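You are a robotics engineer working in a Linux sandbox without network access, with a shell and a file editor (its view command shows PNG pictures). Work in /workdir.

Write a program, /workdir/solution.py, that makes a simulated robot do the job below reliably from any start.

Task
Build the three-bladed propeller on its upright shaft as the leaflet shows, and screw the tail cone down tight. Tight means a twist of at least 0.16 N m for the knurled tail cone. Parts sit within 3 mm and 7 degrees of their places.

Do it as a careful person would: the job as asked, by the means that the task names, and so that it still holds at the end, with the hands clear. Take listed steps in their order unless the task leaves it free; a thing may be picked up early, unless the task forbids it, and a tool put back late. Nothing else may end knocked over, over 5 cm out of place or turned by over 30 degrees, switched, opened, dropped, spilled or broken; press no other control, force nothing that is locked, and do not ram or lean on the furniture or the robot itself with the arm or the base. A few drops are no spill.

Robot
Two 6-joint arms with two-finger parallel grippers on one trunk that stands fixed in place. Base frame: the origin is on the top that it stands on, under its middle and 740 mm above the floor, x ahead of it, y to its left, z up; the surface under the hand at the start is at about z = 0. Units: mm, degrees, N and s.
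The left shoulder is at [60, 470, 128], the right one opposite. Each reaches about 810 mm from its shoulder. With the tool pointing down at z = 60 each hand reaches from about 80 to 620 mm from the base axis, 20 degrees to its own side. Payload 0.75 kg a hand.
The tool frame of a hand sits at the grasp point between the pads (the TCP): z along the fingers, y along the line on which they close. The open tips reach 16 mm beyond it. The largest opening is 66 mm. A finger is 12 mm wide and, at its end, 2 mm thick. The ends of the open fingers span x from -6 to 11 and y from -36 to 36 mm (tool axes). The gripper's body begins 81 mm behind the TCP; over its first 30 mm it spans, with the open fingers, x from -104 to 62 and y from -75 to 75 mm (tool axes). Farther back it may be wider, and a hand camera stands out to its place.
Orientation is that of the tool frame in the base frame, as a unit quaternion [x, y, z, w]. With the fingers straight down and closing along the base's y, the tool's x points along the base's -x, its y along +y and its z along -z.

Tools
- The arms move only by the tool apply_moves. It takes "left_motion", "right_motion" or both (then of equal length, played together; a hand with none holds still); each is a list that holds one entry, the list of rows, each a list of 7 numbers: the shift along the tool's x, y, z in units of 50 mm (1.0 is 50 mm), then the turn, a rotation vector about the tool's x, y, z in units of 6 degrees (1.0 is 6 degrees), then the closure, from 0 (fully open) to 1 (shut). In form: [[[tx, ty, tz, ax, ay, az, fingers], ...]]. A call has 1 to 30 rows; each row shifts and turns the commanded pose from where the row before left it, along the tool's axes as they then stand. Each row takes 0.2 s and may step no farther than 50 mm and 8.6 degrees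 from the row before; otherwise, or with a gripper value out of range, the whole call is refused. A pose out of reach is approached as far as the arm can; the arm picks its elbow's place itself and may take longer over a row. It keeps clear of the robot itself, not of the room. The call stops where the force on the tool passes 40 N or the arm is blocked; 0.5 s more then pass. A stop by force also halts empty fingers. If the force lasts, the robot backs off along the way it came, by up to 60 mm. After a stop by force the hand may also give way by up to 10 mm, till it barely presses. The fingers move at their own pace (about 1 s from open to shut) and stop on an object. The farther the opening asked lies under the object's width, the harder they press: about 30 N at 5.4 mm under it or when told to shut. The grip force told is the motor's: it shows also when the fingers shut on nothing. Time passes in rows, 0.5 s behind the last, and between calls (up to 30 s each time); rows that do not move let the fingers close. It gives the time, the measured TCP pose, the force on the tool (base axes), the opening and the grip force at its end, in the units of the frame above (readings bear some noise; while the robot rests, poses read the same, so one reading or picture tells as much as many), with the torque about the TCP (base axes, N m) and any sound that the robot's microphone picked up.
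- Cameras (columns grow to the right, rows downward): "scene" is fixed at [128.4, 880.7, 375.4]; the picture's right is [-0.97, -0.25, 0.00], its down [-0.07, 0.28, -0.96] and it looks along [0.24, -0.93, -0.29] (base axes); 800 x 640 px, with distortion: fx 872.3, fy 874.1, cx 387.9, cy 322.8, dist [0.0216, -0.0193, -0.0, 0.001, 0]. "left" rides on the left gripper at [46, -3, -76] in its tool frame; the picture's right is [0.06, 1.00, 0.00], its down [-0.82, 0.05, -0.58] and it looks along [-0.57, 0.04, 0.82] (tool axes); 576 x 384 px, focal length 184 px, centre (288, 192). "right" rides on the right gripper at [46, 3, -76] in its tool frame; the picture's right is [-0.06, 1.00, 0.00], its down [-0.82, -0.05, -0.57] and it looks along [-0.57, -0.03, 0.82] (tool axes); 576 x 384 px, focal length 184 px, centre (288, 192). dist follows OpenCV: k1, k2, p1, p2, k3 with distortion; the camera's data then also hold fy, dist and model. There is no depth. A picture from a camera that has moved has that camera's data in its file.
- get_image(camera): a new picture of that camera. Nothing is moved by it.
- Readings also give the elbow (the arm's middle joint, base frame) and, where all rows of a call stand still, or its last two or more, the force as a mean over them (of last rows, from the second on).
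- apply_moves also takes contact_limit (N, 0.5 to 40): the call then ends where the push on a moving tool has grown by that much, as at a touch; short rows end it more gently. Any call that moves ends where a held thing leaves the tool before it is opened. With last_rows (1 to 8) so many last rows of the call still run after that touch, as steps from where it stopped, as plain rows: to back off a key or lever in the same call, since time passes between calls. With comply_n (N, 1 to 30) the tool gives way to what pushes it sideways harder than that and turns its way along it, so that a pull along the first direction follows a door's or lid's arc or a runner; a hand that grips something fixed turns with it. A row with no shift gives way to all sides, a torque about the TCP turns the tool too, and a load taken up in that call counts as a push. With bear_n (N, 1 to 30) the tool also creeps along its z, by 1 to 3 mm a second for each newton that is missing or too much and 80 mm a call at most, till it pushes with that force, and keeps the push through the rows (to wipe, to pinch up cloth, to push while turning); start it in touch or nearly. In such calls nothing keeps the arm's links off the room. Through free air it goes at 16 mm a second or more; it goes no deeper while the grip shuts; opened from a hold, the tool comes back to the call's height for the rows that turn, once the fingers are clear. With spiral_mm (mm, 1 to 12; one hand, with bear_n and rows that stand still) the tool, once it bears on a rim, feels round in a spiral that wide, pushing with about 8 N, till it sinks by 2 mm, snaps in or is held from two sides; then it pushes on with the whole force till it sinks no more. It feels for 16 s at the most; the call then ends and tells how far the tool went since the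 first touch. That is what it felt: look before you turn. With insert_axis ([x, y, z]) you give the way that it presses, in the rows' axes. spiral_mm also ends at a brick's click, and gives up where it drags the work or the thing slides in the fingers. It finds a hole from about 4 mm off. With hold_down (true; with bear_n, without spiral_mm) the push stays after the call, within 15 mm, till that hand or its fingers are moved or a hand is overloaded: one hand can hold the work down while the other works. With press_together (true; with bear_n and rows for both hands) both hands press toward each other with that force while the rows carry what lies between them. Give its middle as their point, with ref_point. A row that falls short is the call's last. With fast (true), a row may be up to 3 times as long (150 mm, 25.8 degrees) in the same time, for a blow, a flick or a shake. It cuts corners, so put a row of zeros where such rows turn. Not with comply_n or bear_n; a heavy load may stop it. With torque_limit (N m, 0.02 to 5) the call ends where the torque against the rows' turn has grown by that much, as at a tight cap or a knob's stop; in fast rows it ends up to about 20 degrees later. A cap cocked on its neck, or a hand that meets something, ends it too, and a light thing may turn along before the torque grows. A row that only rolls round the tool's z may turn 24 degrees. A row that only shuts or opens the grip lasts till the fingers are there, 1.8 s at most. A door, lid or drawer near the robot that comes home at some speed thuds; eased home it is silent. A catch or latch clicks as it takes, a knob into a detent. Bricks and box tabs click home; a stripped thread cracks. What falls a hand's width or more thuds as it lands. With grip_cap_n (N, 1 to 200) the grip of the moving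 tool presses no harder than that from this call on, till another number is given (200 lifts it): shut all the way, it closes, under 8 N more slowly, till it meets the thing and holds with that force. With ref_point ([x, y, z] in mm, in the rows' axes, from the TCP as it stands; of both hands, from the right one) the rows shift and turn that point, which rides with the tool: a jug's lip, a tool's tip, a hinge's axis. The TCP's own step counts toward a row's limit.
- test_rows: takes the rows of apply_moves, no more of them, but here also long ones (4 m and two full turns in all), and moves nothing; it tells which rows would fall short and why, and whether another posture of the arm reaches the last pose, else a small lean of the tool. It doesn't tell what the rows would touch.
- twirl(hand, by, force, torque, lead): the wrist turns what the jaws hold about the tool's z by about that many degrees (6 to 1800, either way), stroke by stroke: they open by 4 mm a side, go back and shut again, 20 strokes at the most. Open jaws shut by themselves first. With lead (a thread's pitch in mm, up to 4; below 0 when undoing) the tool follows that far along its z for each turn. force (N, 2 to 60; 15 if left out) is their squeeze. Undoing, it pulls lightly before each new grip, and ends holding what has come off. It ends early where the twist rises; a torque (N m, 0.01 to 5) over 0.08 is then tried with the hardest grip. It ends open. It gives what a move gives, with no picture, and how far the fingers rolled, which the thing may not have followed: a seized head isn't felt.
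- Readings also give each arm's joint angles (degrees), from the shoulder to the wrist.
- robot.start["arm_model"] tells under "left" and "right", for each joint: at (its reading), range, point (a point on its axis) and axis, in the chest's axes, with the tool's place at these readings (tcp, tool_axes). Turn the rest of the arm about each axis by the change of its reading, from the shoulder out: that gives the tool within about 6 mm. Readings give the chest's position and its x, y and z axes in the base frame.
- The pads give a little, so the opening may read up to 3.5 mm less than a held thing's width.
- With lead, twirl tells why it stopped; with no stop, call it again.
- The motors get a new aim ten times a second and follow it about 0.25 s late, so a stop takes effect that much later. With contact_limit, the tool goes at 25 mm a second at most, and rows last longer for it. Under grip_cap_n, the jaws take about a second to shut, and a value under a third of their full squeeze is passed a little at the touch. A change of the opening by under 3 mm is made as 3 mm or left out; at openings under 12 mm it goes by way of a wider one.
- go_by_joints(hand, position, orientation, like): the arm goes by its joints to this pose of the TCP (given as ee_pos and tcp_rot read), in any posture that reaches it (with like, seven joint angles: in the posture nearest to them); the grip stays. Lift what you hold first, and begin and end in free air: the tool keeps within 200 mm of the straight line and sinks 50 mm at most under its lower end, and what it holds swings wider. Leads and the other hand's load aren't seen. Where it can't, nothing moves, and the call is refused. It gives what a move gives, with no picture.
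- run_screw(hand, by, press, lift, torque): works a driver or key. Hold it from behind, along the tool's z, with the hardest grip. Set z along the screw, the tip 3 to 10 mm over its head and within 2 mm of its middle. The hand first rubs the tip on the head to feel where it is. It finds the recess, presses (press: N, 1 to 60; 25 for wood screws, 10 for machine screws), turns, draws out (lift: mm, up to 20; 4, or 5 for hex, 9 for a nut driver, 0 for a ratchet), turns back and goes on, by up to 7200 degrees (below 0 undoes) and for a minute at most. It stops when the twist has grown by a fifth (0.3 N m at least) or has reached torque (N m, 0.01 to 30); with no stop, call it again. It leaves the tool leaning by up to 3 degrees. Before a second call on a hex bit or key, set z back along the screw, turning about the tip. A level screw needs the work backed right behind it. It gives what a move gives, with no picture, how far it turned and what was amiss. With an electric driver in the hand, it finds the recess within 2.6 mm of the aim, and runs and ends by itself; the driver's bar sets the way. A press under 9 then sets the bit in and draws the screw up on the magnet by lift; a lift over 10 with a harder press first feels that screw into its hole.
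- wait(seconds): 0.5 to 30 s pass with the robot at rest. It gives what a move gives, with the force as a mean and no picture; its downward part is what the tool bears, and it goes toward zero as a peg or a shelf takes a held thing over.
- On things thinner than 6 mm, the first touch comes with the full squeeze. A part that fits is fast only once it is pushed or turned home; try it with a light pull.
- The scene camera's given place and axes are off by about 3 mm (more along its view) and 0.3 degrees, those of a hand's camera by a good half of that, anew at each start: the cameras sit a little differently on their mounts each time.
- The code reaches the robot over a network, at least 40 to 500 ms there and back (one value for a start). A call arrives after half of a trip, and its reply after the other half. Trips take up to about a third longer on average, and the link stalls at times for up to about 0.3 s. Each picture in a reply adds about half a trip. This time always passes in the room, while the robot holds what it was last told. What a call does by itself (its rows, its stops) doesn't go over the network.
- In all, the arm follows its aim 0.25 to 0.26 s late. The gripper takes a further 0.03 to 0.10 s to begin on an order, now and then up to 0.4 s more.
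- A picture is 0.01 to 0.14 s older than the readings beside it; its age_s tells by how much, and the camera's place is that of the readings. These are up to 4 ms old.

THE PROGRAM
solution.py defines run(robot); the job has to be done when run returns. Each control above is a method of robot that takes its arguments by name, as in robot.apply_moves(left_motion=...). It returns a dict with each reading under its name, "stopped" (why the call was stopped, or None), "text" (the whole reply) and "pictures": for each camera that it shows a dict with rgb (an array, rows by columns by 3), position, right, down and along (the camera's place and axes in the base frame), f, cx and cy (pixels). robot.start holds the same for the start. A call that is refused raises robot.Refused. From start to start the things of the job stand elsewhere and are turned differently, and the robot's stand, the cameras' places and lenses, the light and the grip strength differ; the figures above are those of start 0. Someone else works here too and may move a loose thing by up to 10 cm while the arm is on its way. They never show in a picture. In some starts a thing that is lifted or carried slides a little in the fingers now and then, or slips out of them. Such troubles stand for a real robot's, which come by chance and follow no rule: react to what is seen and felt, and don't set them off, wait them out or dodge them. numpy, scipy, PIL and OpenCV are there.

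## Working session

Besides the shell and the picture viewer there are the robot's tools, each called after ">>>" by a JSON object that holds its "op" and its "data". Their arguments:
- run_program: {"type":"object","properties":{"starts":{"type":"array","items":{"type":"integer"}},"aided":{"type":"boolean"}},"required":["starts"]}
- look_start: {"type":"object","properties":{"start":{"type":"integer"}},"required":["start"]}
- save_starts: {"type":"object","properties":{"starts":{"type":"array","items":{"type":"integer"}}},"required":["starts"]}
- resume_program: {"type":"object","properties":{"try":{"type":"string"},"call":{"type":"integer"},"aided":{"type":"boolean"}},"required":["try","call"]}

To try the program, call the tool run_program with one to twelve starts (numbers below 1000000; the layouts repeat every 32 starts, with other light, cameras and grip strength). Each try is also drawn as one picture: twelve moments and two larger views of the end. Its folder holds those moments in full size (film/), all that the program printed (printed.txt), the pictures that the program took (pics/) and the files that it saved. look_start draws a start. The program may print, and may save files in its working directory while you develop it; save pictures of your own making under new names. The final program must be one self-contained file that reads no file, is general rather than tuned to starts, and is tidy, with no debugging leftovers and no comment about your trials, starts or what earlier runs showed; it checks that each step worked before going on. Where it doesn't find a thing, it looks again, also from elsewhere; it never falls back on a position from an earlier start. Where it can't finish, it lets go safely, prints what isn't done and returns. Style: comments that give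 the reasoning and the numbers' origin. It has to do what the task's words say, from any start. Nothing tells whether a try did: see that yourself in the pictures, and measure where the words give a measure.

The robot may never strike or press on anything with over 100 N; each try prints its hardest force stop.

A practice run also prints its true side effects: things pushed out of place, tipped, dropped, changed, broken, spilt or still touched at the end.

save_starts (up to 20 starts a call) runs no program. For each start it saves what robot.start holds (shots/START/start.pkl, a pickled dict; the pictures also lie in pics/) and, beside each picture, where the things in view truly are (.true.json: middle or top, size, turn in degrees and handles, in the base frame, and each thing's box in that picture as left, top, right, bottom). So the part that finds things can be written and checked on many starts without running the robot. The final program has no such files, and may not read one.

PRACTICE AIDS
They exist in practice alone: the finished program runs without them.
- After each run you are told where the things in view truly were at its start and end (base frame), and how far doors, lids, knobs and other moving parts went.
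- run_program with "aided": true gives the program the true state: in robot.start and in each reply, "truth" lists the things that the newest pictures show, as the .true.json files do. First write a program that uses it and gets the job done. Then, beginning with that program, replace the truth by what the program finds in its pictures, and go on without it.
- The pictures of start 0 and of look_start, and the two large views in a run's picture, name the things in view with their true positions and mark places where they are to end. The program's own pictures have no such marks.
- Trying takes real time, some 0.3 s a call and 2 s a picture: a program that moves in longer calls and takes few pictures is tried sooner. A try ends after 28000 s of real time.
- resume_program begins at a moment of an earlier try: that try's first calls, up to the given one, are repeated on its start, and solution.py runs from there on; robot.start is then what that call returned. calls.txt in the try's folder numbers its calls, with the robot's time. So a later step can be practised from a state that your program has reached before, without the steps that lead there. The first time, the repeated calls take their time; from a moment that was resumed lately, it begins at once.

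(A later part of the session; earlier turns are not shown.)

```bash
cd /workdir && cat src/a_geom.py
```

```text
"""Builds the three-bladed propeller on its shaft and screws the tail cone down.

The leaflet's order is: bearing (flange down), washer, dowelled hub half, three vanes,
toothed hub half (teeth between the roots), tail cone.

The arms read their pose some degrees wrong and stick in their joints, while the bores
leave only tenths of a millimetre. So everything is measured in the hand cameras by
fitting the outlines of known shapes: the board and block tell where the hand truly is,
and a part's outline tells how it lies, how it sits in the fingers and whether it is home.

Poses are 4 x 4 matrices; lengths are in mm and angles in degrees unless noted.
"""
import functools
import itertools

import cv2
import numpy as np
from scipy.spatial import ConvexHull, KDTree
from scipy.spatial.transform import Rotation

DEG = np.pi / 180


class Trouble(Exception):
    """A step cannot be done as things stand."""


# ---------------------------------------------------------------------------- geometry

def turn(axis, angle):
    """Turn about x, y or z (0, 1, 2); an array of angles gives a stack of poses."""
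    angle = np.asarray(angle, float) * DEG
    T = np.tile(np.eye(4), angle.shape + (1, 1))
    i, j = (axis + 1) % 3, (axis + 2) % 3
    T[..., i, i] = T[..., j, j] = np.cos(angle)
    T[..., j, i] = np.sin(angle)
    T[..., i, j] = -np.sin(angle)
    return T


def shift(x=0., y=0., z=0.):
    T = np.eye(4)
    T[:3, 3] = x, y, z
    return T


def frame(R, p):
    T = shift(*p)
    T[:3, :3] = R
    return T


def invert(T):
    return frame(T[:3, :3].T, -T[:3, :3].T @ T[:3, 3])


def carry(T, points):
    """The points as the pose T (or each of a stack of poses) places them."""
    points = np.asarray(points, float)
    if T.ndim == 2:
        return points @ T[:3, :3].T + T[:3, 3]
    return points @ T[..., :3, :3].swapaxes(-1, -2) + T[..., None, :3, 3]


def rotvec(R):
    return Rotation.from_matrix(R).as_rotvec() / DEG


def nudge(T, step, about=None):
    """T after a step: a shift and a rotation vector, in base axes, about a point (its own
    origin if none is given). A stack of poses takes a stack of steps."""
    about = T[..., :3, 3] if about is None else about
    R = Rotation.from_rotvec(step[..., 3:].reshape(-1, 3) * DEG).as_matrix()
    R = R.reshape(step.shape[:-1] + (3, 3))
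    moved = T.copy()
    moved[..., :3, 3] -= about
    moved[..., :3, :] = R @ moved[..., :3, :]
    moved[..., :3, 3] += about + step[..., :3]
    return moved


def gap(A, B, point=(0, 0, 0)):
    """The step that takes pose A to pose B, at a point given in their own axes."""
    return np.r_[carry(B, point) - carry(A, point), rotvec(B[:3, :3] @ A[:3, :3].T)]


def length(v):
    return np.linalg.norm(v, axis=-1)


def angle_between(a, b):
    return np.arccos(np.clip((a * b).sum(-1) / length(a) / length(b), -1, 1)) / DEG


def ramp(x, a, b):
    return np.clip((x - a) / (b - a), 0, 1)


def best_of(results):
    """Of tuples that begin with a score, the one with the highest."""
    return max(results, key=lambda result: result[0])


def top_few(count, results):
    return sorted(results, key=lambda result: -result[0])[:count]


def spread(*sigmas):
    return np.diag(np.square(np.array(sigmas, float)))


def box(xs, ys, zs):
    return np.array([[x, y, z] for x in xs for y in ys for z in zs], float)


def lathe(profile, n=36, at=(0, 0)):
    """Points of a turned shape, from its (radius, height) pairs."""
    a = np.arange(n) * 2 * np.pi / n
    return np.vstack([np.c_[at[0] + r * np.cos(a), at[1] + r * np.sin(a), np.full(n, z)]
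                      for r, z in profile])


def planes_of(points):
    return np.unique(ConvexHull(points).equations.round(5), axis=0)


# ------------------------------------------------------------------------------ shapes

class Shape:
    """A union of convex solids, with samples along the edges that can show in a picture.

    holes are rims (centre, radius, side). sheets are solids that hide and collide but
    whose own edges are no true ones; curves gives their outline. keep picks the edge
    samples that are worth matching.
    """

    def __init__(self, solids, holes=(), sheets=(), curves=(), step=1.5, keep=None):
        self.solids = [*solids, *sheets]
        self.planes = [planes_of(s) for s in self.solids]
        self.corners = np.vstack(self.solids)
        self.hull = self.corners[ConvexHull(self.corners).vertices]
        self.middle = (self.hull.min(0) + self.hull.max(0)) / 2
        rows = [row for s in solids for row in self._edge_samples(s, step)]
        for centre, radius, side in holes:
            for a in np.linspace(0, 2 * np.pi, max(12, round(9 * radius / step)), False):
                c, s = np.cos(a), np.sin(a)
                rows.append([*np.add(centre, (radius * c, radius * s, 0)), -s, c, 0,
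                             0, 0, side, 0, 0, side, 1, 1])
        for curve in curves:
            for p, t in zip(curve, np.gradient(curve, axis=0)):
                rows.append([*p, *t / length(t), 0, 0, 1, 0, 0, -1, 1, length(t) / step])
        rows = np.array(rows, float)
        if keep:
            rows = rows[keep(rows[:, :3])]
        self.point, self.tangent, self.face_a, self.face_b = np.split(rows[:, :12], 4, 1)
        self.sharp, self.weight = rows[:, 12] > 0, rows[:, 13]

    @staticmethod
    def _edge_samples(points, step):
        hull = ConvexHull(points)
        normals = hull.equations[:, :3]
        for i, (corners, neighbours) in enumerate(zip(hull.simplices, hull.neighbors)):
            for k, j in enumerate(neighbours):
                fold = normals[i] @ normals[j]
                if j < i or fold > .99999:
                    continue
                a, b = points[np.delete(corners, k)]
                span = length(b - a)
                n = max(1, round(span / step))
                for t in (np.arange(n) + .5) / n:
                    # A fold under 25 degrees is a facet of a round face, not an edge.
                    yield [*(a + t * (b - a)), *(b - a) / span, *normals[i], *normals[j],
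                           fold < np.cos(25 * DEG), span / n / step]

    def hides(self, points, eye):
        """Which points the shape hides from the eye (both in the shape's axes)."""
        rays = eye - points
        hidden = np.zeros(len(points), bool)
        for planes in self.planes:
            slope = rays @ planes[:, :3].T
            depth = points @ planes[:, :3].T + planes[:, 3] + .15  # a face hides not itself
            t = -depth / np.where(abs(slope) < 1e-9, 1e-9, slope)
            enter = np.where(slope < 0, t, -1e9).max(1)
            leave = np.where(slope >= 0, t, 1e9).min(1)
            hidden |= (enter < leave) & (leave > 0) & (enter < 1)
        return hidden

    def edges(self, eye, outline_only):
        rays = eye - self.point
        a, b = (self.face_a * rays).sum(1) > 0, (self.face_b * rays).sum(1) > 0
        shown = np.flatnonzero((a != b) | (self.sharp & a & b & (not outline_only)))
        return shown[~self.hides(self.point[shown], eye)]

    def skin(self, step=2.5):
        """Points all over the surface, about step apart, for collision tests."""
        points = []
        for solid in self.solids:
            for a, b, c in solid[ConvexHull(solid).simplices]:
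                n = int(max(length(a - b), length(b - c), length(c - a)) / step * 1.5) + 1
                i, j = np.triu_indices(n + 1)
                points.append(a + np.outer(i / n, b - a) + np.outer(1 - j / n, c - a))
        points = np.vstack(points)
        return points[np.unique((points / step).round(), axis=0, return_index=True)[1]]


def sectors(radius, half_width, bottom, top):
    """What three channels along 0, 120 and 240 degrees leave standing of a disc."""
    edge = np.arcsin(half_width / radius)
    a = np.linspace(edge, 120 * DEG - edge, 10)
    plan = [*zip(radius * np.cos(a), radius * np.sin(a)), (half_width / 3 ** .5, half_width)]
    points = [(x, y, z) for x, y in plan for z in (bottom, top)]
    return [carry(turn(2, spin), points) for spin in (0, 120, 240)]


def vane_shape():
    """Origin in the middle of the root's hole, blade along x; the same upside down."""
    edge = np.array([(8.4, 4, 4), (12, 6.5, 5.7), (18, 9.7, 8), (26, 15, 10.3),
                     (34, 19.6, 11.4), (42, 23.3, 11.7), (48, 22.7, 10.2), (54, 20.8, 8.5),
                     (60, 17.2, 6.5), (65, 12.1, 3.9), (68, 5, 1.5), (68.5, 0, 0)])
    other = edge * (1, -1, -1)
    sheets = [np.vstack([edge[i:i + 2], other[i:i + 2],
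                         box(edge[i:i + 2, 0], (0,), (-1, 1) if i > 1 else (-4, 4))])
              for i in range(len(edge) - 1)]
    t = np.arange(1, len(edge) - 1, .25) + .125
    curve = np.array([np.interp(t, np.arange(len(edge)), c) for c in edge.T]).T
    return Shape([box((-7.6, 8.4), (-8, 8), (-6.8, 6.8))], sheets=sheets,
                 holes=[((0, 0, 6.8), 2.7, 1), ((0, 0, -6.8), 2.7, -1)],
                 curves=[curve, curve * (1, -1, -1)], step=1.2)


# All sizes were measured in close-up pictures and are good to about 0.2 mm. A turned
# part has its origin in the middle of the face that goes down.
DOWEL_CIRCLE = 17
SHAPES = {
    'bearing': Shape([lathe([(16, 0), (16, 5)]), lathe([(10.9, 5), (10.9, 28)])],
                     holes=[((0, 0, 28), 4.9, 1), ((0, 0, 0), 5, -1)]),
    'washer': Shape([lathe([(16, 0), (16, 4)])],
                    holes=[((0, 0, 4), 5.8, 1), ((0, 0, 0), 5.8, -1)]),
    'dowelled half': Shape(
        [lathe([(21, 0), (26, 4.4), (26, 8)], 48), lathe([(8, 8), (8, 22)], 24),
         *sectors(26, 8.5, 8, 11),
         *(carry(turn(2, spin), lathe([(2.5, 8), (2.5, 19.4)], 16, (DOWEL_CIRCLE, 0)))
           for spin in (0, 120, 240))],
        holes=[((0, 0, 22), 4.9, 1), ((0, 0, 0), 4.9, -1)]),
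    'vane': vane_shape(),
    'toothed half': Shape(
        [lathe([(26, 10), (26, 12.2), (19.1, 20)], 48), *sectors(25.4, 8.3, 0, 10)],
        holes=[((0, 0, 20), 4.85, 1), ((0, 0, 10), 4.85, -1)]),
    'cone': Shape([lathe([(16, 0), (16, 12)]),
                   lathe([(15.5, 12), (15.2, 17), (14.2, 22), (12.2, 27), (8.8, 32), (5, 36),
                          (1.8, 38)])], holes=[((0, 0, 0), 4.1, -1)]),
}
SKINS = {kind: shape.skin() for kind, shape in SHAPES.items()}
COLOURS = {kind: 'brass' for kind in SHAPES} | {'washer': 'red', 'cone': 'steel'}

# The board and the block have their origins on the table, under the shaft as it first stands.
BOARD_X, BOARD_Y, BOARD_TOP = (-100, 150), (-270, 270), 12
BLOCK_HALF, BLOCK_TOP, SHAFT_TOP = 55.65, 38, 115
PEGS = [(23 + 80 * i, -142) for i in (-1, 0, 1)]
RING, WASHER_POST = (40, 130), (-50, 205)
BOARD = Shape([box(BOARD_X, BOARD_Y, (0, BOARD_TOP))], step=5)
BOARD_RIM = Shape(BOARD.solids, step=5, keep=lambda p: p[:, 2] > BOARD_TOP - .1)
# Only the top of the block shows blue; its edges are rounded by 2.2 mm.
BLOCK = Shape([np.vstack([
    box((-BLOCK_HALF + dx, BLOCK_HALF - dx), (-BLOCK_HALF + dy, BLOCK_HALF - dy), (z,))
    for inset, z in ((0, BOARD_TOP), (0, 35.8), (.17, 36.65), (.65, 37.35), (1.35, 37.83),
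                     (2.2, BLOCK_TOP))
    for dx, dy in ((inset, 2.2), (2.2, inset))])], step=3,
    keep=lambda p: (p[:, 2] > 35.7) & (abs(p[:, :2]).min(1) < 52))
STEELWORK = Shape([lathe([(4.8, BLOCK_TOP), (4.8, 99)], 24),
                   lathe([(4.5, 99), (4.5, SHAFT_TOP)], 24),
                   *(lathe([(4.2, BLOCK_TOP), (4.2, 42.3)], 12, (x, y))
                     for x in (-44, 44) for y in (-44, 44))],
                  step=2, keep=lambda p: p[:, 2] > BLOCK_TOP + .1)
STANDS = Shape([*(box((x - 10.85, x + 10.85), (y - 8.9, y + 8.9), (BOARD_TOP, 24))
                  for x, y in PEGS), lathe([(17.9, BOARD_TOP), (17.9, 18.3)], 32, RING)],
               holes=[((*RING, 18.3), 8.9, 1)], step=2,
               sheets=[*(lathe([(2.5, 24), (2.5, 36)], 8, at) for at in PEGS),
                       lathe([(8, BOARD_TOP), (8, 20)], 12, WASHER_POST),
                       lathe([(4.5, 20), (4.5, 27)], 12, WASHER_POST)],
               keep=lambda p: p[:, 2] > BOARD_TOP + .1)
# The leaflet is a card 297 mm high that leans back; its top edge stands 265 mm high.
LEAFLET_TOP, LEAFLET_RUN = 265, 134
```

```bash
cd /workdir && cat src/e_job.py src/f_work.py
```

```text
# ------------------------------------------------------------------- moving and seeing

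# Tool places (x, distance from the middle line, pitch) from which the camera covers the
# table in three strips; it sees little more than 30 degrees fore and aft.
SURVEY = np.array([(420, 270, -10), (420, 80, -10), (330, 70, 0), (250, 60, 20),
                   (290, 220, 28), (360, 270, 5)])
# Added to those in turn while a part stays missing, to look behind things and farther out.
OTHER_SURVEYS = ((0, 0, 0), (20, 70, 8), (-40, 25, 5), (30, 160, 0))
SURVEY_HEIGHT = 200
PARKED = (444, 402, 230)
# How far the shoulder lifts and the elbow folds to take the hand over what is in its way.
ARCS = ((0, 0), (4, 0), (8, 0), (12, 3), (18, 6), (24, 12), (32, 20))
STOCK = {'bearing': 1, 'washer': 1, 'dowelled half': 1, 'vane': 3, 'toothed half': 1,
         'cone': 1}  # in the leaflet's order


class Scout:
    """Moves the hands about the table and keeps track of what lies on it."""

    def __init__(self, robot):
        self.bench = Bench()
        self.arms = [Arm(robot, side) for side in SHOULDERS]
        self.disproved = []  # kinds and places at which a close look found nothing
        self.stray_limit = 1000  # square mm; see Bench.stray_area

    def travel(self, arm, joints):
        """Goes to these joint angles by the lowest arc that keeps clear of everything. A
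        steep one first goes straight up, and comes straight down at the end."""
        points = self.bench.obstacles()
        start, load, best = arm.joints, arm.load, None
        if load is not None:
            bounds = box(*zip(load.shape.hull.min(0), load.shape.hull.max(0)))
            load_planes = planes_of(carry(load.in_hand, bounds))
        t = np.linspace(0, 1, 26)[:, None]
        for (lift, fold), steep in itertools.product(ARCS, (0, .2)):
            arc = np.minimum(1, 5 * np.minimum(t, 1 - t)) * (0, -lift, fold, 0, 0, 0)
            path = start + ramp(t, steep, 1 - steep) * (joints - start) + arc
            poses = nudge(tool_pose(arm.side, path), arm.drift.error(path))
            room = self.bench.room(poses, arm.half, points)
            if load is not None:
                corners = carry(poses @ load.in_hand, load.shape.hull)
                room = np.minimum.reduce([
                    room, (corners[..., 2] - self.bench.ground(corners)).min(1),
                    self.bench.before_leaflet(corners).min(1),
                    [(carry(invert(T), points) @ load_planes[:, :3].T
                      + load_planes[:, 3]).max(1).min() for T in poses]])
            # The arm sags and lags by over a centimetre on its way, less near the ends.
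            away = np.minimum(*(length(poses[:, :3, 3] - poses[end, :3, 3]) for end in (0, -1)))
            spare = (room - np.minimum(20, min(room[0], room[-1], 10) - 1 + away / 4)).min()
            if best is None or spare > best[0]:
                best = spare, path, poses
            if spare >= 0:
                break
        _, path, poses = best
        steps = np.array([gap(a, b) for a, b in zip(poses, poses[1:])])
        rows = np.r_[0, np.maximum(length(steps[:, :3]) / 30, length(steps[:, 3:]) / 7).cumsum()]
        at = np.linspace(0, rows[-1], int(rows[-1]) + 2)[1:]
        arm.play = np.zeros(6)
        arm.drive(np.array([np.interp(at, rows, q) for q in path.T]).T)
        arm.catch_up()

    def go(self, arm, pose):
        self.travel(arm, arm.joints_at(pose))

    def park(self, arm):
        x, y, z = PARKED
        place = shift(x, y * np.sign(SHOULDERS[arm.side][1]), z)
        if length(arm.read[:3, 3] - place[:3, 3]) > 30:
            self.travel(arm, joints_for(arm.side, place @ DOWN))

    def make_way(self, arm):
        """Only one hand is over the table at a time."""
        for other in self.arms:
            if other is not arm:
                self.park(other)

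    def sweep(self, arm, take, offset):
        """Takes pictures of the arm's half of the table."""
        pictures = []
        self.make_way(arm)
        if arm.load is None:
            arm.grip(WIDEST)
        for x, y, pitch in SURVEY + offset:
            place = shift(x, y * np.sign(SHOULDERS[arm.side][1]), SURVEY_HEIGHT)
            self.travel(arm, joints_for(arm.side, place @ DOWN @ turn(1, pitch)))
            pictures.append(take(arm))
        return pictures

    def first_survey(self):
        """Calibrates both cameras and finds the board, the leaflet and the parts."""
        for offset in OTHER_SURVEYS:
            pictures = {arm: self.sweep(arm, Arm.picture, offset) for arm in self.arms}
            for arm in self.arms:
                arm.calibrate(pictures[arm])
            block = Bench.find_block([arm.view(p) for arm in self.arms for p in pictures[arm]])
            if block is not None:
                break
        else:
            raise Trouble('the blue block is not to be seen')
        self.bench.board = self.bench.block = block
        self.bench.sill = block[1, 3] - SILL
        views = []
        for arm in self.arms:
            self.balance(arm, pictures[arm])
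            own = [arm.view(p) for p in pictures[arm]]
            # The views nearest the block go first, while the drift is still unknown.
            for view in sorted(own, key=lambda v: length(v.eye - block[:3, 3])):
                arm.locate(view, self.bench.landmarks(view))
            views += own
        self.bench.find_leaflet(views)
        for view in views:
            self.bench.cover_leaflet(view)
        self.take_stock(views)

    def balance(self, arm, pictures):
        """Sets the camera's colour balance by the board's wood."""
        grid = np.stack(np.mgrid[-80:130:6, -250:250:6, BOARD_TOP:BOARD_TOP + 1], -1)
        points = carry(self.bench.board, grid.reshape(-1, 3))
        wood = []
        for view in map(arm.view, pictures):
            pixels = sample(view.raw, view.project(points))[view.shows(points)]
            wood.append(pixels[pixels.max(1) < 250] + 1.)
        wood = np.concatenate(wood)
        arm.gain = np.exp((.17, 0, -.3) - np.median(np.log(wood / wood[:, 1:2]), 0))

    def survey(self, number):
        """Finds the loose parts anew, from other places for each number."""
        offset = OTHER_SURVEYS[number % len(OTHER_SURVEYS)]
        arms = sorted(self.arms, key=lambda arm: abs(arm.read[1, 3]))  # the nearer one first
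        self.take_stock([view for arm in arms for view in self.sweep(arm, self.look, offset)])

    def spots(self, views, colour):
        """Places where several square centimetres have a part's colour, largest first."""
        found = []
        for view in views:
            mask = np.uint8(view.colour(colour) > .5) & view.free
            if colour == 'brass':  # sheen would cut a blade in two
                mask = cv2.morphologyEx(mask, cv2.MORPH_CLOSE, np.ones((9, 9), np.uint8))
            mask = cv2.morphologyEx(mask, cv2.MORPH_OPEN, np.ones((4, 4), np.uint8))
            _, _, stats, centres = cv2.connectedComponentsWithStats(mask)
            for pixels, centre in zip(stats[1:, cv2.CC_STAT_AREA], centres[1:]):
                spot = view.on_level(centre, self.bench.ground(view.on_level(centre, 20)) + 12)
                area = pixels * (view.depth(spot) / view.focal) ** 2
                on_robot = length((ROBOT_POINTS - spot)[:, :2]).min() < 20 or spot[0] < 50
                if (100 < area < 6000 and length(spot - view.eye) < 420 and not on_robot
                        and self.bench.before_leaflet(spot) > 0):
                    found.append((area, spot))
        spots = []
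        for _, spot in sorted(found, key=lambda f: -f[0]):
            if all(length(spot - other) > 25 for other in spots):
                spots.append(spot)
        return spots

    def take_stock(self, views):
        """Tells the loose parts apart and shares the places out among them."""
        before, parts = self.bench.parts, self.bench.stack
        wanted = [k for k in STOCK if sum(p.kind == k for p in parts) < STOCK[k]]
        for view in views:
            view.cover(STEELWORK.solids, self.bench.block)
            for part in parts:
                view.cover(part.shape.solids, part.pose, 3)
        guesses = []
        for colour in dict.fromkeys(COLOURS[kind] for kind in wanted):
            for spot in self.spots(views, colour)[:10]:
                around = spot + box((-25, 0, 25), (-25, 0, 25), (0,))
                near = sorted((v for v in views if v.shows(around).sum() > 3),
                              key=lambda v: length(spot - v.eye) / v.shows(around).mean() ** 2)
                for kind in wanted:
                    if near and COLOURS[kind] == colour:
                        score, pose = recognise(near[:3], kind, spot, self.bench.let_down)
                        guess = Part(kind, pose, score)
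                        guess.score -= .2 * sum(k == kind and length(at - guess.middle) < 25
                                                for k, at in self.disproved)
                        guesses.append(guess)
        for guess in sorted(guesses, key=lambda g: -g.score):
            if (sum(p.kind == guess.kind for p in parts) < STOCK[guess.kind]
                    and guess.score > CONVINCING[guess.kind] - .2
                    and all(length(p.middle - guess.middle) > 26 for p in parts)):
                guess.mishaps = [mishap for p in before for mishap in p.mishaps
                                 if p.kind == guess.kind and length(p.middle - guess.middle) < 25]
                parts.append(guess)
        self.bench.parts = parts

    def look(self, arm):
        """A picture that also corrects the hand's pose."""
        view = arm.view(arm.picture())
        free, tool = view.free, view.pose @ invert(arm.mount)
        for part in self.bench.parts:
            if part.in_hand is None or part is arm.load:
                view.cover(part.shape.solids,
                           part.pose if part.in_hand is None else tool @ part.in_hand, 3)
        self.bench.cover_leaflet(view)
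        if self.bench.stray_area(view) > self.stray_limit:
            self.seek_board(arm)
            raise Trouble('the board is not where it was')
        if self.bench.stack and length((view.eye - self.bench.block[:3, 3])[:2]) < 130:
            self.bench.follow_block(view)
        arm.locate(view, self.bench.landmarks(view))
        view.free = free
        self.bench.cover_leaflet(view)
        return view

    def seek_board(self, arm):
        """Goes straight up, as the shaft may now be anywhere, and looks for the block."""
        before = self.bench.block
        if arm.pose[2, 3] < SURVEY_HEIGHT - 10:
            arm.line(shift(z=SURVEY_HEIGHT - arm.pose[2, 3]) @ arm.pose, 10)
        self.bench.follow_board([arm.view(p) for p in self.sweep(arm, Arm.picture, 0)])
        if length(gap(before, self.bench.block)) < 5:  # something else has those colours
            self.stray_limit *= 2

    def rate_lookouts(self, arm, poses):
        room = self.bench.room(poses, arm.half, self.bench.obstacles())
        return self.bench.strain(arm, arm.joints_at(poses)) + tightness(room - 12)

    def look_around(self, arm, pose, count=1):
        """Views from the pose and from count places beside it. Those tell depth, and the
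        lower ones look in at 40 degrees, from where the hub's teeth show."""
        offsets = ((75, 0, 5), (0, 100, -5), (0, -100, -5), (0, 70, -40), (0, -70, -40))
        asides = np.array([pose @ shift(*offset) for offset in offsets])
        costs = self.rate_lookouts(arm, asides) + (0, 0, 0, 5, 5)
        views = []
        for place in [asides[i] for i in costs.argsort()[:count] if costs[i] < np.inf] + [pose]:
            self.go(arm, place)
            views.insert(0, self.look(arm))
        return views

    def look_at(self, point, count, side=None):
        """Close views of a point, by the arm that gets there with the most ease. side is
        the heading that the hand should then have, if it can."""
        ways = list(itertools.product(range(0, 360, 30), (0, 20, 40), (55, 90, 140)))
        poses = np.array([shift(*point) @ turn(2, heading) @ turn(1, -lean) @ DOWN
                          @ shift(z=-distance) for heading, lean, distance in ways])
        costs = np.array([self.rate_lookouts(arm, poses)
                          + length(arm.joints_at(poses) - arm.joints) / 80
                          + length(arm.pose[:3, 3] - point) / 100 for arm in self.arms])
        costs += [lean / 30 + distance / 25 for _, lean, distance in ways]
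        if side is not None:
            costs += [abs((heading - side + 180) % 360 - 180) / 15 for heading, _, _ in ways]
        if not np.isfinite(costs.min()):
            raise Trouble('a part lies where no hand gets near it')
        which, way = np.unravel_index(costs.argmin(), costs.shape)
        self.make_way(self.arms[which])
        self.arms[which].grip(WIDEST)
        return self.look_around(self.arms[which], poses[way], count)

    def sight(self, part, views):
        """Measures anew how a loose part lies."""
        kind = part.kind

        def fitted(step):
            pose, share = refine(views, kind, shift(*step) @ part.pose, spread(2, 2, 2, 6, 6, 6))
            return merit(views, kind, pose, share, self.bench.let_down), pose

        # A cone that mirrors the table can escape the stencils.
        steps = (-8, 0, 8) if kind == 'cone' else (0,)
        score, pose = best_of([*map(fitted, box(steps, steps, (0,))),
                               recognise(views, kind, part.middle, self.bench.let_down)])
        if score < CONVINCING[kind]:
            self.disproved.append((kind, part.middle))
            raise Trouble(f'the {kind} is not where it was')
        if kind == 'cone' and angle_between(pose[:3, 2], UP) < 10:
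            # From above it barely shows, so it helps to know that it stands flat.
            pose, _ = refine(views, kind, self.bench.let_down(kind, shift(*pose[:3, 3])),
                             spread(2, 2, .3, .3, .3, .1))
        part.pose, part.score = pose, score

    def gauge(self, arm, pressed=False):
        """Measures how the held part sits in the fingers, where it may slide and pivot."""
        part, view = arm.load, self.look(arm)
        if arm.half < GRIPS[part.kind].half - 3:
            raise Trouble(f'the {part.kind} has slipped')
        least = .6 * min(part.score, CONVINCING[part.kind])
        pose, view.pose = view.pose, arm.mount
        blockers = [(STEELWORK, arm.mount @ invert(pose) @ self.bench.block)]
        part.in_hand, part.score, part.anchor = find_in_hand(
            view, part.kind, part.anchor, GRIPS[part.kind].point, arm.pose[2, :3], pressed,
            blockers)
        view.pose = pose
        # No slide or pivot explains the picture, and it isn't that the shaft hides the part.
        if part.score < least and not (pressed or part.fitted):
            raise Trouble(f'the {part.kind} hangs askew in the fingers')
        return view


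# ------------------------------------------------------------ taking and leaving parts

class Handler(Scout):
    """Picks parts up and sets them down."""

    def pick(self, planner, arm):
        """Takes a loose part, in the way that is best after a closer look. Returns False
        if this arm turns out to have no way."""
        part, kind = planner.part, planner.part.kind
        self.make_way(arm)
        plan = planner.allowed_pick(arm)
        if plan is not None:
            arm.grip(WIDEST)
            views = self.look_around(arm, plan.goal @ shift(z=-BACK_OFF),
                                     3 if kind in ('toothed half', 'cone') else 1)
            self.sight(part, views)
            plan = planner.allowed_pick(arm)
        if plan is None:
            return False
        part.mishaps.append((arm, plan.goal))  # till the part is seen to come along
        self.close_in(plan, views)
        self.take_hold(arm, part)
        arm.line(shift(z=30) @ arm.pose, 6)
        self.gauge(arm)
        part.anchor = part.in_hand
        part.mishaps.clear()
        return True

    def close_in(self, plan, views):
        """Brings the open fingers round the part, watching it on the way."""
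        arm, part, kind = plan.arm, plan.part, plan.part.kind
        spare = opening(self.bench, kind, plan.goal, self.bench.obstacles([part]))[1]
        arm.grip(GRIPS[kind].half + spare)
        self.go(arm, plan.goal @ shift(z=-24))

        def miss():
            return abs(carry(invert(plan.goal) @ arm.pose, (0, 0, TIP)) - (0, 0, TIP))

        for close in (False, True, True):
            views.insert(0, self.look(arm))
            part.pose, _ = refine(views, kind, part.pose, spread(1, 1, .5, 1, 1, 2),
                                  (2, 1.3, 1, .7))
            pose, share = refine(views[:1], kind, part.pose, spread(.5, .5, .5, 1, 1, 1),
                                 (1.5, 1, .7))
            if merit(views[:1], kind, pose, share, self.bench.let_down) < CONVINCING[kind] - .1:
                raise Trouble(f'the {kind} has moved')
            if (miss() < (1.3, 2, 1.3)).all():
                break
            if not close and spare < SPARE:
                arm.settle(plan.goal @ shift(z=-14), across=1, height=3)
            if not close:
                arm.line(plan.goal @ shift(z=-1.5), 5)
            arm.settle(plan.goal, across=1, height=1, rounds=5)
        if (miss() > (4, spare + 1, 5.5)).any():
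            raise Trouble(f'the fingers do not get round the {kind}')

    @staticmethod
    def take_hold(arm, part):
        """Shuts the fingers, which centres the part between them."""
        ways, held = GRIPS[part.kind], invert(arm.pose) @ part.pose
        arm.grip(0)
        if abs(arm.half - ways.half) > 2.5:
            raise Trouble(f'the fingers missed the {part.kind}')
        if part.kind == 'vane':  # the pads also square the root up
            face = held[:3, abs(held[1, :3]).argmax()]
            held = nudge(held, np.r_[0, 0, 0, np.cross(face, (0, np.sign(face[1]), 0)) / DEG])
        part.in_hand = part.anchor = shift(y=-carry(held, ways.point)[1]) @ held
        arm.load = part

    @staticmethod
    def let_go(arm, spare=SPARE):
        part = arm.load
        arm.ease()
        part.pose = arm.pose @ part.in_hand
        part.in_hand = arm.load = None
        arm.grip(GRIPS[part.kind].half + spare)

    def rise(self, arm):
        """Goes up till the hand and its load are over all that stands near."""
        low = carry(arm.pose, [(0, 0, TIP)])
        if arm.load is not None:
            low = np.vstack([low, carry(arm.pose @ arm.load.in_hand, arm.load.shape.hull)])
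        points = self.bench.obstacles()
        top = points[length((points - low[0])[:, :2]) < 70, 2].max(initial=BLOCK_TOP)
        # The arm ends up to 10 mm short when it lifts.
        lift = min(top, 160) + 20 - low[:, 2].min()
        if lift > 5:
            arm.lift(lift)

    def set_down(self, arm, rest):
        """Lowers the held part till it touches, and leaves it there."""
        part = arm.load

        def goal():
            for _ in range(8):
                costs, places = rate_rest(self.bench, arm, part, rest, invert(part.in_hand)[None])
                pose = self.bench.let_down(part.kind, places[0]) @ invert(part.in_hand)
                if np.isfinite(costs[0]) and arm.allowed(pose):
                    return pose
            raise Trouble(f'no way to set the {part.kind} down')

        self.go(arm, shift(z=35) @ goal())
        self.gauge(arm)
        self.release_at(arm, goal())
        part.pose = shift(*gap(rest, part.pose)[:2]) @ rest

    def release_at(self, arm, goal):
        arm.line(shift(z=4) @ goal, 6)
        arm.line(shift(z=-2) @ goal, 2, free=False)
        self.let_go(arm)
        if abs(arm.pose[2, 1]) > .3:  # one finger is partly under the part
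            arm.line(arm.pose @ shift(z=-20), 5)
        self.rise(arm)
        arm.grip(WIDEST)

    def put_aside(self, arm):
        """Sets the held part down at a free spot, however askew it hangs in the fingers."""
        part = arm.load
        hands = np.array([turn(2, heading) @ turn(1, lean) @ DOWN
                          for heading in range(0, 360, 30) for lean in range(-60, 61, 20)])
        rests = np.array(resting_places(self.bench, part, hands @ part.in_hand))
        goals = rests @ invert(part.in_hand)
        # The fingertips may reach lower than the part does, which then drops that far.
        drops = np.maximum(3 - self.bench.headroom(goals, WIDEST), 0)
        goals[:, 2, 3] += drops
        costs = (self.rate_lookouts(arm, shift(z=35) @ goals) + drops / 3
                 + self.bench.strain(arm, arm.joints_at(goals))
                 + angle_between(rests[:, :3, 2], UP) / 15)
        self.go(arm, shift(z=35) @ goals[costs.argmin()])
        self.release_at(arm, goals[costs.argmin()])

    def withdraw(self, arm):
        """Frees a hand from a step that failed."""
        part = arm.load
        arm.ease()
        if part is not None and (part.fitted or arm.half < 1.5):
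            part.in_hand = arm.load = None
        if arm.load is None:
            arm.grip(max(arm.half, WIDEST * (1 - arm.closure)) + SPARE * (arm.closure == 1))
        self.rise(arm)
        if arm.load is not None:
            self.put_aside(arm)
```

```bash
cd /workdir && cat src/g_build.py
```

```text
# -------------------------------------------------------------------------- assembling

SEAT_HEIGHTS = {'bearing': 38, 'washer': 66, 'dowelled half': 70, 'vane': 84.8,
                'toothed half': 82, 'cone': 103}
MOUTHS = {'vane': -6.8, 'toothed half': 10}  # where a bore begins, if not at the origin
DOWEL_TOP, SECTOR_TOP = 89.4, 81
SHAFT_STEP = 99  # where the thread ends and the shaft widens
HUB = ('dowelled half', 'vane', 'toothed half')
HEADING = -90  # the leaflet's view from above has one blade along the board, to the right
ON_STACK = .36  # of its edges, a part on the stack shows over 0.43, an absent one under 0.3
STILL_THERE = .27  # one that later parts half hide still shows 0.38, an empty place 0.15
STROKE = 150  # the wrist rolls this far to either side
PITCH = 1.25  # of the cone's thread
TWIST = .22  # N m: the 0.16 asked, and a third more for what rubs
SURELY_TIGHT = .25  # as read at rest, when the wrist's own friction shows by up to 0.09


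def entry(kind):
    """How high over its seat a part is when its bore meets the shaft's or dowel's end."""
    top = DOWEL_TOP if kind == 'vane' else SHAFT_TOP
    return top - SEAT_HEIGHTS[kind] - MOUTHS.get(kind, 0)


def heading_of(pose):
    return np.arctan2(pose[1, 0], pose[0, 0]) / DEG


def within_third(angle):
    """The hub looks the same after a third of a turn."""
    return (angle + 60) % 120 - 60


class Builder(Handler):
    """Puts the parts on the shaft and checks how they sit."""

    def __init__(self, robot):
        super().__init__(robot)
        self.heading = HEADING  # of the hub, which turns freely till the cone is tight

    @property
    def askew(self):
        return abs(within_third(self.heading - HEADING))

    @property
    def loads(self):
        return [(arm.load.shape, arm.pose @ arm.load.in_hand) for arm in self.arms if arm.load]

    @property
    def hub(self):
        return [p for p in self.bench.stack if p.kind in HUB and p.in_hand is None]

    def about_shaft(self, angle):
        return self.bench.block @ turn(2, angle) @ invert(self.bench.block)

    def seats(self, kind, taken=None):
        """The poses in which the next part of this kind may go on the shaft."""
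        seat = self.bench.block @ shift(z=SEAT_HEIGHTS[kind]) @ turn(2, self.heading)
        if kind != 'vane':
            return [seat]
        taken = [p for p in self.bench.stack if p.kind == kind] if taken is None else taken
        return [s for s in seat @ THIRDS @ shift(DOWEL_CIRCLE)
                if all(length((s - p.pose)[:2, 3]) > 10 for p in taken)]

    def look_at_stack(self, count, side=None):
        return self.look_at(carry(self.bench.block, (0, 0, SHAFT_TOP - 10)), count, side)

    def note_spin(self, spin):
        self.heading += spin
        for part in self.hub:
            part.pose = self.about_shaft(spin) @ part.pose

    def follow_hub(self, views, spins=(0,)):
        """Measures how far the hub has turned, trying from each of the spins; returns that."""
        if not self.hub:
            return 0
        about = carry(self.bench.block, (0, 0, SEAT_HEIGHTS['vane']))

        def fitted(spin, views, blurs, hiding):
            shapes = [(p.shape, self.about_shaft(spin) @ p.pose) for p in self.hub]
            targets = [Target(view, *own, None,
                              self.loads + [s for s in shapes if hiding and s is not own])
                       for view in views for own in shapes]
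            step, share, information = fit(targets, about, spread(.3, .3, .5, .3, .3, 3), blurs)
            return share, spin + step[5], information[5, 5]

        spin = max(fitted(spin, views[:1], (4, 2.5, 1.5), False) for spin in spins)[1]
        _, spin, information = fitted(spin, views, (2, 1.3, 1), True)
        if information < 2.5:  # the bare dowelled half gives 4, a hub behind a blade 1
            return 0
        self.note_spin(spin)
        return spin

    def in_place(self, views, part):
        """Whether a part of the stack still shows where it was."""
        others = [(STEELWORK, self.bench.block)] + self.loads + [
            (p.shape, p.pose) for p in self.bench.stack if p is not part]
        return refine(views, part.kind, part.pose, spread(.4, .4, .5, 1, 1, 1),
                      (2, 1.3, 1, .7), others)[1] > STILL_THERE

    def find_on_stack(self, views, kind, seat):
        """The share of edges and the pose of the best fit of a part at or over this seat."""
        others = [(STEELWORK, self.bench.block)] + [
            (p.shape, p.pose) for p in self.bench.stack if p.kind != kind]

        def fitted(height, spin):
            pose, share = refine(views, kind, shift(z=height) @ seat @ turn(2, spin),
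                                 spread(.4, .4, 2, 3, 3, 5), (2.5, 1.5, 1, .7), others)
            return share * (gap(seat, pose)[2] > -3), pose  # nothing sits under its seat

        share, pose = fitted(0, 0)
        if share < .75:
            share, pose = best_of(fitted(height, 0) for height in np.arange(0, entry(kind), 4))
        # A toothed half that is down has the heading of the hub.
        if kind == 'dowelled half' or kind == 'toothed half' and gap(seat, pose)[2] > 5:
            height = gap(seat, pose)[2]
            share, pose = best_of(fitted(height, spin) for spin in range(-60, 60, 10))
        if kind == 'vane' and share < .6:  # over the sectors it can swing till it meets the boss
            share, pose = best_of([(share, pose), *(fitted(4, s) for s in range(-21, 22, 6))])
        return share, pose

    def check_stack(self, views, kind):
        """Lists the parts of this kind that are truly on the stack, and whether they are home."""
        self.follow_hub(views, range(-60, 60, 6))
        self.bench.parts = [p for p in self.bench.parts if not (p.fitted and p.kind == kind)]
        found, swings = [], []
        for seat in self.seats(kind):
            share, pose = self.find_on_stack(views, kind, seat)
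            if share > ON_STACK + .08 * (kind == 'toothed half'):  # the roots lend it edges
                part = Part(kind, pose, share)
                part.fitted = True
                # A vane droops by 6 degrees till the toothed half clamps it.
                tilt = angle_between(pose[:3, 2], UP) - 5 * (kind == 'vane')
                part.home = gap(seat, pose)[2] < 3 and tilt < 6 and kind != 'cone'
                if kind == 'dowelled half':
                    self.heading = heading_of(invert(self.bench.block) @ pose)
                if kind == 'vane' and part.home:
                    swings.append(gap(seat, pose)[5])
                if kind == 'toothed half':
                    part.home &= self.askew < 3.5
                found.append(part)
        if swings:  # between its sectors a root has 3 degrees of play; the rest is the hub's
            self.note_spin((sum(swings) - np.clip(sum(swings), -3, 3)) / len(swings))
        self.bench.parts += found
        gone = [p for p in self.hub if not self.in_place(views, p)]
        if len(gone) < len(self.hub):  # a half that doesn't show is then only hidden
            gone = [p for p in gone if p.kind == 'vane']
        self.bench.parts = [p for p in self.bench.parts if p not in gone]

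    def choose_seat(self, arm):
        part = arm.load
        costs, places = rate_seats(self.bench, arm, part, self.seats(part.kind),
                                   invert(part.in_hand)[None])
        if not np.isfinite(costs[0]):
            raise Trouble(f'the {part.kind} sits too much askew in the fingers')
        return places[0]

    @staticmethod
    def miss(arm, seat):
        """The step from the seat to the held part, at the mouth of its bore."""
        return gap(seat, arm.pose @ arm.load.in_hand, (0, 0, MOUTHS.get(arm.load.kind, 0)))

    def line_up(self, arm, seat, height):
        """Holds the part this high over its seat; returns the seat as it now stands."""
        part = arm.load
        mouth = (0, 0, MOUTHS.get(part.kind, 0))
        for _ in range(4):
            arm.settle(shift(z=height) @ seat @ invert(part.in_hand),
                       carry(part.in_hand, mouth), height=2)
            view = self.gauge(arm)
            if part.kind in HUB:
                seat = self.about_shaft(self.follow_hub([view])) @ seat
            miss = self.miss(arm, seat)
            if length(miss[:2]) < .8 and length(miss[3:5]) < 2.5:
                break
            if arm.resting:
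                height = miss[2] + 3
        return seat

    def start_on(self, arm):
        """Gets the held part's bore over the end of the shaft or dowel; returns its seat."""
        part = arm.load
        top = entry(part.kind)
        # On the rim a part reads up to 1 mm low; the cone slips on by only 4 mm.
        entered, well_in = (top - 2, top - 3) if part.kind == 'cone' else (top - 3, top - 5)
        for attempt in range(4):
            for _ in range(3):  # on the way the part may shift, and another seat be better
                seat = self.choose_seat(arm)
                over = shift(z=SHAFT_TOP + 20 - seat[2, 3]) @ seat @ invert(part.in_hand)
                step = gap(arm.pose, over)
                if length(step[:2]) < 12 and length(step[3:]) < 20:
                    break
                self.rise(arm)
                self.go(arm, over)
                self.gauge(arm)
            arm.line(shift(z=top + 8) @ seat @ invert(part.in_hand), 5)
            seat = self.line_up(arm, seat, top + 5.5)
            for _ in range(6):
                arm.sink(.5)
                if self.miss(arm, seat)[2] < well_in:
                    break
            if attempt and self.miss(arm, seat)[2] > entered:
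                arm.feel_for_hole()
            self.gauge(arm, pressed=True)
            miss = self.miss(arm, seat)
            if miss[2] < entered and length(miss[:2]) < 7:  # the hub may turn along with a vane
                part.fitted, part.pose = True, seat
                return seat
            arm.ease()
            arm.lift(max(top + 12 - miss[2], 8))
        raise Trouble(f'the {part.kind} does not go on')

    def lower(self, arm, seat, height):
        """Aims the held part 4 mm under this height over its seat, which is as hard as it
        can be pushed without sliding in the fingers. Returns whether it got there."""
        arm.line(shift(z=height - 4) @ seat @ invert(arm.load.in_hand), 3, free=False)
        for _ in range(2):
            if self.miss(arm, seat)[2] > height + 2:
                arm.wiggle()
                arm.sink(.4)
        self.gauge(arm, pressed=True)
        return self.miss(arm, seat)[2] < height + 3

    def sink_root(self, arm, seat):
        """Lowers a vane till it is home or the fingertips meet the sectors beside its root.
        It drops the rest; pushing on would only drag the hub round."""
        fingers = carry(seat @ invert(arm.load.in_hand), finger_solids(arm.half)[0])
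        self.lower(arm, seat, max(SECTOR_TOP + 1 - fingers[:, 2].min(), 0))

    def mesh_teeth(self, arm, seat):
        """Lowers the toothed half till its teeth, 10 mm long, are between the roots. The
        hub would turn along under it, so it is lifted to try a little to either side."""
        for offset in (0, 1.5, -1.5, 3, -3, 5, -5):
            if self.lower(arm, seat @ turn(2, offset), 2):
                return seat @ turn(2, offset)
            arm.line(shift(z=14) @ seat @ invert(arm.load.in_hand), 3, free=False)
            seat = self.about_shaft(self.follow_hub([self.gauge(arm)], (0, -6, 6))) @ seat
        return seat

    def point_blade(self, arm):
        """Turns the hub to the leaflet's heading by the held toothed half, whose teeth
        carry it round. What the wrist's range leaves over is for another grip."""
        for _ in range(6):
            self.follow_hub([self.look(arm)], (0, -6, 6, -12, 12))
            spin = np.clip(within_third(HEADING - self.heading), -15, 15)
            goal = self.about_shaft(spin) @ arm.pose
            if abs(spin) < 1.5 or np.isinf(self.bench.strain(arm, arm.joints_at(goal))):
                break
            arm.line(goal, free=False)
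            self.note_spin(spin)

    def push_home(self, arm, seat):
        """Slides the held part down to its seat. If it stays caught at the shaft's step,
        that is because the hand leans on it; it slips down when the fingers open."""
        part = arm.load
        step = SHAFT_STEP - seat[2, 3]
        if part.kind == 'vane':
            self.sink_root(arm, seat)
        elif part.kind == 'toothed half':
            seat = self.mesh_teeth(arm, seat)
            self.lower(arm, seat, 0)
            if self.miss(arm, seat)[2] < 5:
                self.point_blade(arm)
        elif self.miss(arm, seat)[2] < step - 4 or self.lower(arm, seat, step - 5):
            self.lower(arm, seat, 0)
        self.let_go(arm, 3.5 if part.kind == 'toothed half' else SPARE)

    def retake(self, part):
        """Brings an open hand round a part on the stack; returns the arm and the seat."""
        kind, ways = part.kind, GRIPS[part.kind]
        costs, places = zip(*(rate_seats(self.bench, arm, part, [part.pose]) for arm in self.arms))
        costs = np.array(costs) + ways.costs
        which, grip = np.unravel_index(costs.argmin(), costs.shape)
        if not np.isfinite(costs.min()):
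            raise Trouble(f'no way to get at the {kind} on the shaft')
        arm, part.pose = self.arms[which], places[which][grip]
        goal = part.pose @ ways.poses[grip]
        self.make_way(arm)
        arm.grip(ways.half + (3.5 if kind == 'toothed half' else SPARE))
        self.go(arm, shift(z=SHAFT_TOP + 55 - goal[2, 3]) @ goal)
        self.look(arm)
        for height in (20, 0):
            arm.line(shift(z=height) @ goal, 5)
            self.look(arm)
        arm.settle(goal, across=1, height=1, rounds=5)
        seats = np.concatenate([s @ ways.symmetries for s in self.seats(kind, ())])
        return arm, min(seats, key=lambda seat: length(gap(seat, part.pose)))

    def find_cone(self, arm, part):
        """The height of the cone over its seat, seen from the open hand around it."""
        view = self.look(arm)
        seat = self.seats('cone')[0]
        part.pose, part.score = refine([view], 'cone', shift(z=gap(seat, part.pose)[2]) @ seat,
                                       spread(.3, .3, 3, .5, .5, .1))
        if part.score < .35:
            raise Trouble('the cone is not on the shaft')
        self.follow_hub([view], (0, -6, 6))
        if self.askew > 5:
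            raise Trouble('the hub has turned')
        return gap(seat, part.pose)[2]

    @staticmethod
    def snug(arm):
        """Turns the held cone on degree by degree; returns the twist that it took. With
        a weak grip the pads slip, and hold best once in some 15 degrees."""
        twists = [0, 0]
        while len(twists) < 32 and twists[-2] < SURELY_TIGHT + .07:
            arm.send([arm.aim @ turn(2, 1)] * 3)
            twists = sorted([*twists, arm.twist])
        return twists[-2]  # the highest reading may be noise

    def screw(self, arm, part):
        """Turns the cone down, stroke by stroke, and then tight."""

        def around(height):
            """Upright round the knurled band, the fingertips 3 mm over its lower edge."""
            return (shift(*self.bench.block[:2, 3], SEAT_HEIGHTS['cone'] + height + 3 + TIP)
                    @ turn(2, heading_of(arm.pose @ DOWN)) @ DOWN)

        arm.settle(around(part.pose[2, 3] - SEAT_HEIGHTS['cone']), across=1.5)
        stopped, binds, snugs, heights = False, 0, 0, [np.inf] * 2
        for stroke in range(24):  # nine would do
            arm.roll(-STROKE)
            height = self.find_cone(arm, part)
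            heights.append(height)
            arm.settle(around(height), across=.9, height=1.2, rounds=4)
            self.take_hold(arm, part)
            # Heights read up to 2 mm too much. If the pads slip, no twist stops the stroke.
            if height < 4 and (stopped or heights[-3] - height < .6):
                # Each further try asks a little less, for the grip may be too weak.
                part.home = self.snug(arm) > max(SURELY_TIGHT - .02 * snugs, .2)
                snugs += 1
            if not part.home:
                if height > entry('cone') - 6:  # a light push, till the thread has caught
                    arm.sink(min(.8 + .3 * stroke, 2))
                start = arm.joints[5]
                stopped = arm.roll(STROKE, 3 if stopped else 10, torque_limit=TWIST)
                turned = arm.joints[5] - start
                if stopped and turned < 15 and height > 4:  # the thread is crossed
                    binds += 1
                    arm.roll(-STROKE - 15, 5)
                height -= PITCH * turned / 360
            self.let_go(arm, 5)
            part.pose = shift(z=height) @ self.seats('cone')[0]
            if part.home:
                return
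            if binds > 3:
                break
        raise Trouble('the cone does not come tight')

    def advance(self, kind):
        """Takes one step toward having another part of this kind home."""
        part = next((p for p in self.bench.stack if p.kind == kind and not p.home), None)
        if part is not None:
            arm, seat = self.retake(part)
            if kind != 'cone':
                self.take_hold(arm, part)
        else:
            arm = self.fetch(kind)
            if arm is None:
                return
            part, seat = arm.load, self.start_on(arm)
            if kind == 'cone':
                self.let_go(arm, 5)
        count, heading = len(self.bench.stack), self.heading
        if kind == 'cone':
            self.screw(arm, part)
        else:
            self.push_home(arm, seat)
            part.pose = self.about_shaft(self.heading - heading) @ seat
        self.rise(arm)
        views = self.look_at_stack(1)
        if kind == 'cone':
            self.follow_hub(views, (0, -6, 6))
        else:
            self.check_stack(views, kind)
        if len(self.bench.stack) < count:
            raise Trouble('a part has come off the stack')

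    def fetch(self, kind):
        """Picks up a loose part. Returns the arm if that can seat it; if not, the part is
        set down in a better place or attitude."""
        planners = [Planner(self.bench, self.arms, part, self.seats(kind))
                    for part in self.bench.parts if part.kind == kind and not part.fitted]
        if not planners:
            raise Trouble(f'no {kind} is to be seen')
        plan, planner = min(((p.pick(self.arms), p) for p in planners), key=lambda p: p[0].cost)
        if not np.isfinite(plan.cost):  # from afar it may only have looked that way
            self.sight(plan.part, self.look_at(plan.part.middle, 3))
            plan = planner.pick(self.arms)
        if not np.isfinite(plan.cost):
            raise Trouble(f'no way to take the {kind}')
        if not self.pick(planner, plan.arm):
            return None
        rest = planner.rest(plan.arm)
        if rest is None:
            return plan.arm
        self.set_down(plan.arm, rest)
        return None

    def recover(self, kind, number):
        """Frees the hands after a step has failed, and finds out how things stand."""
        for arm in self.arms:
            self.withdraw(arm)
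        # If that is needed again, the shaft may have hidden something.
        self.check_stack(self.look_at_stack(2, 150 * number if number else None), kind)
        for part in self.bench.stack:
            if part.kind == 'toothed half' and self.askew > 3.5:
                part.home = False  # it is taken once more, to turn the hub back
        if sum(p.kind == kind for p in self.bench.stack) < STOCK[kind]:
            self.survey(number)

    def remaining(self):
        return [kind for kind, count in STOCK.items()
                if sum(p.kind == kind and p.home for p in self.bench.parts) < count]

    def build(self):
        """Works through the leaflet. Setting a part down counts as one of its tries."""
        tries, surveys = dict.fromkeys(STOCK, 0), dict.fromkeys(STOCK, 0)
        troubled = False
        while self.remaining():
            kind = self.remaining()[0]
            tries[kind] += 1
            if tries[kind] > 12 + 2 * STOCK[kind]:
                raise Trouble(f'too many tries for the {kind}')
            try:
                if troubled:
                    surveys[kind] += 1
                    self.recover(kind, surveys[kind] - 1)
                    troubled = False
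                if self.remaining()[:1] == [kind]:
                    self.advance(kind)
            except Trouble as trouble:
                print('Starting over on a part:', trouble)
                troubled = True

    def stand_clear(self):
        for arm in self.arms:
            try:
                self.withdraw(arm)
                self.park(arm)
            except Trouble as trouble:
                print(f'The {arm.side} hand is not clear:', trouble)


def run(robot):
    builder = Builder(robot)
    try:
        builder.first_survey()
        builder.build()
        print('The propeller is built and its tail cone is tight.')
    except Trouble as trouble:
        print(f'Given up: {trouble}. Not done:', ', '.join(builder.remaining()))
    builder.stand_clear()
```

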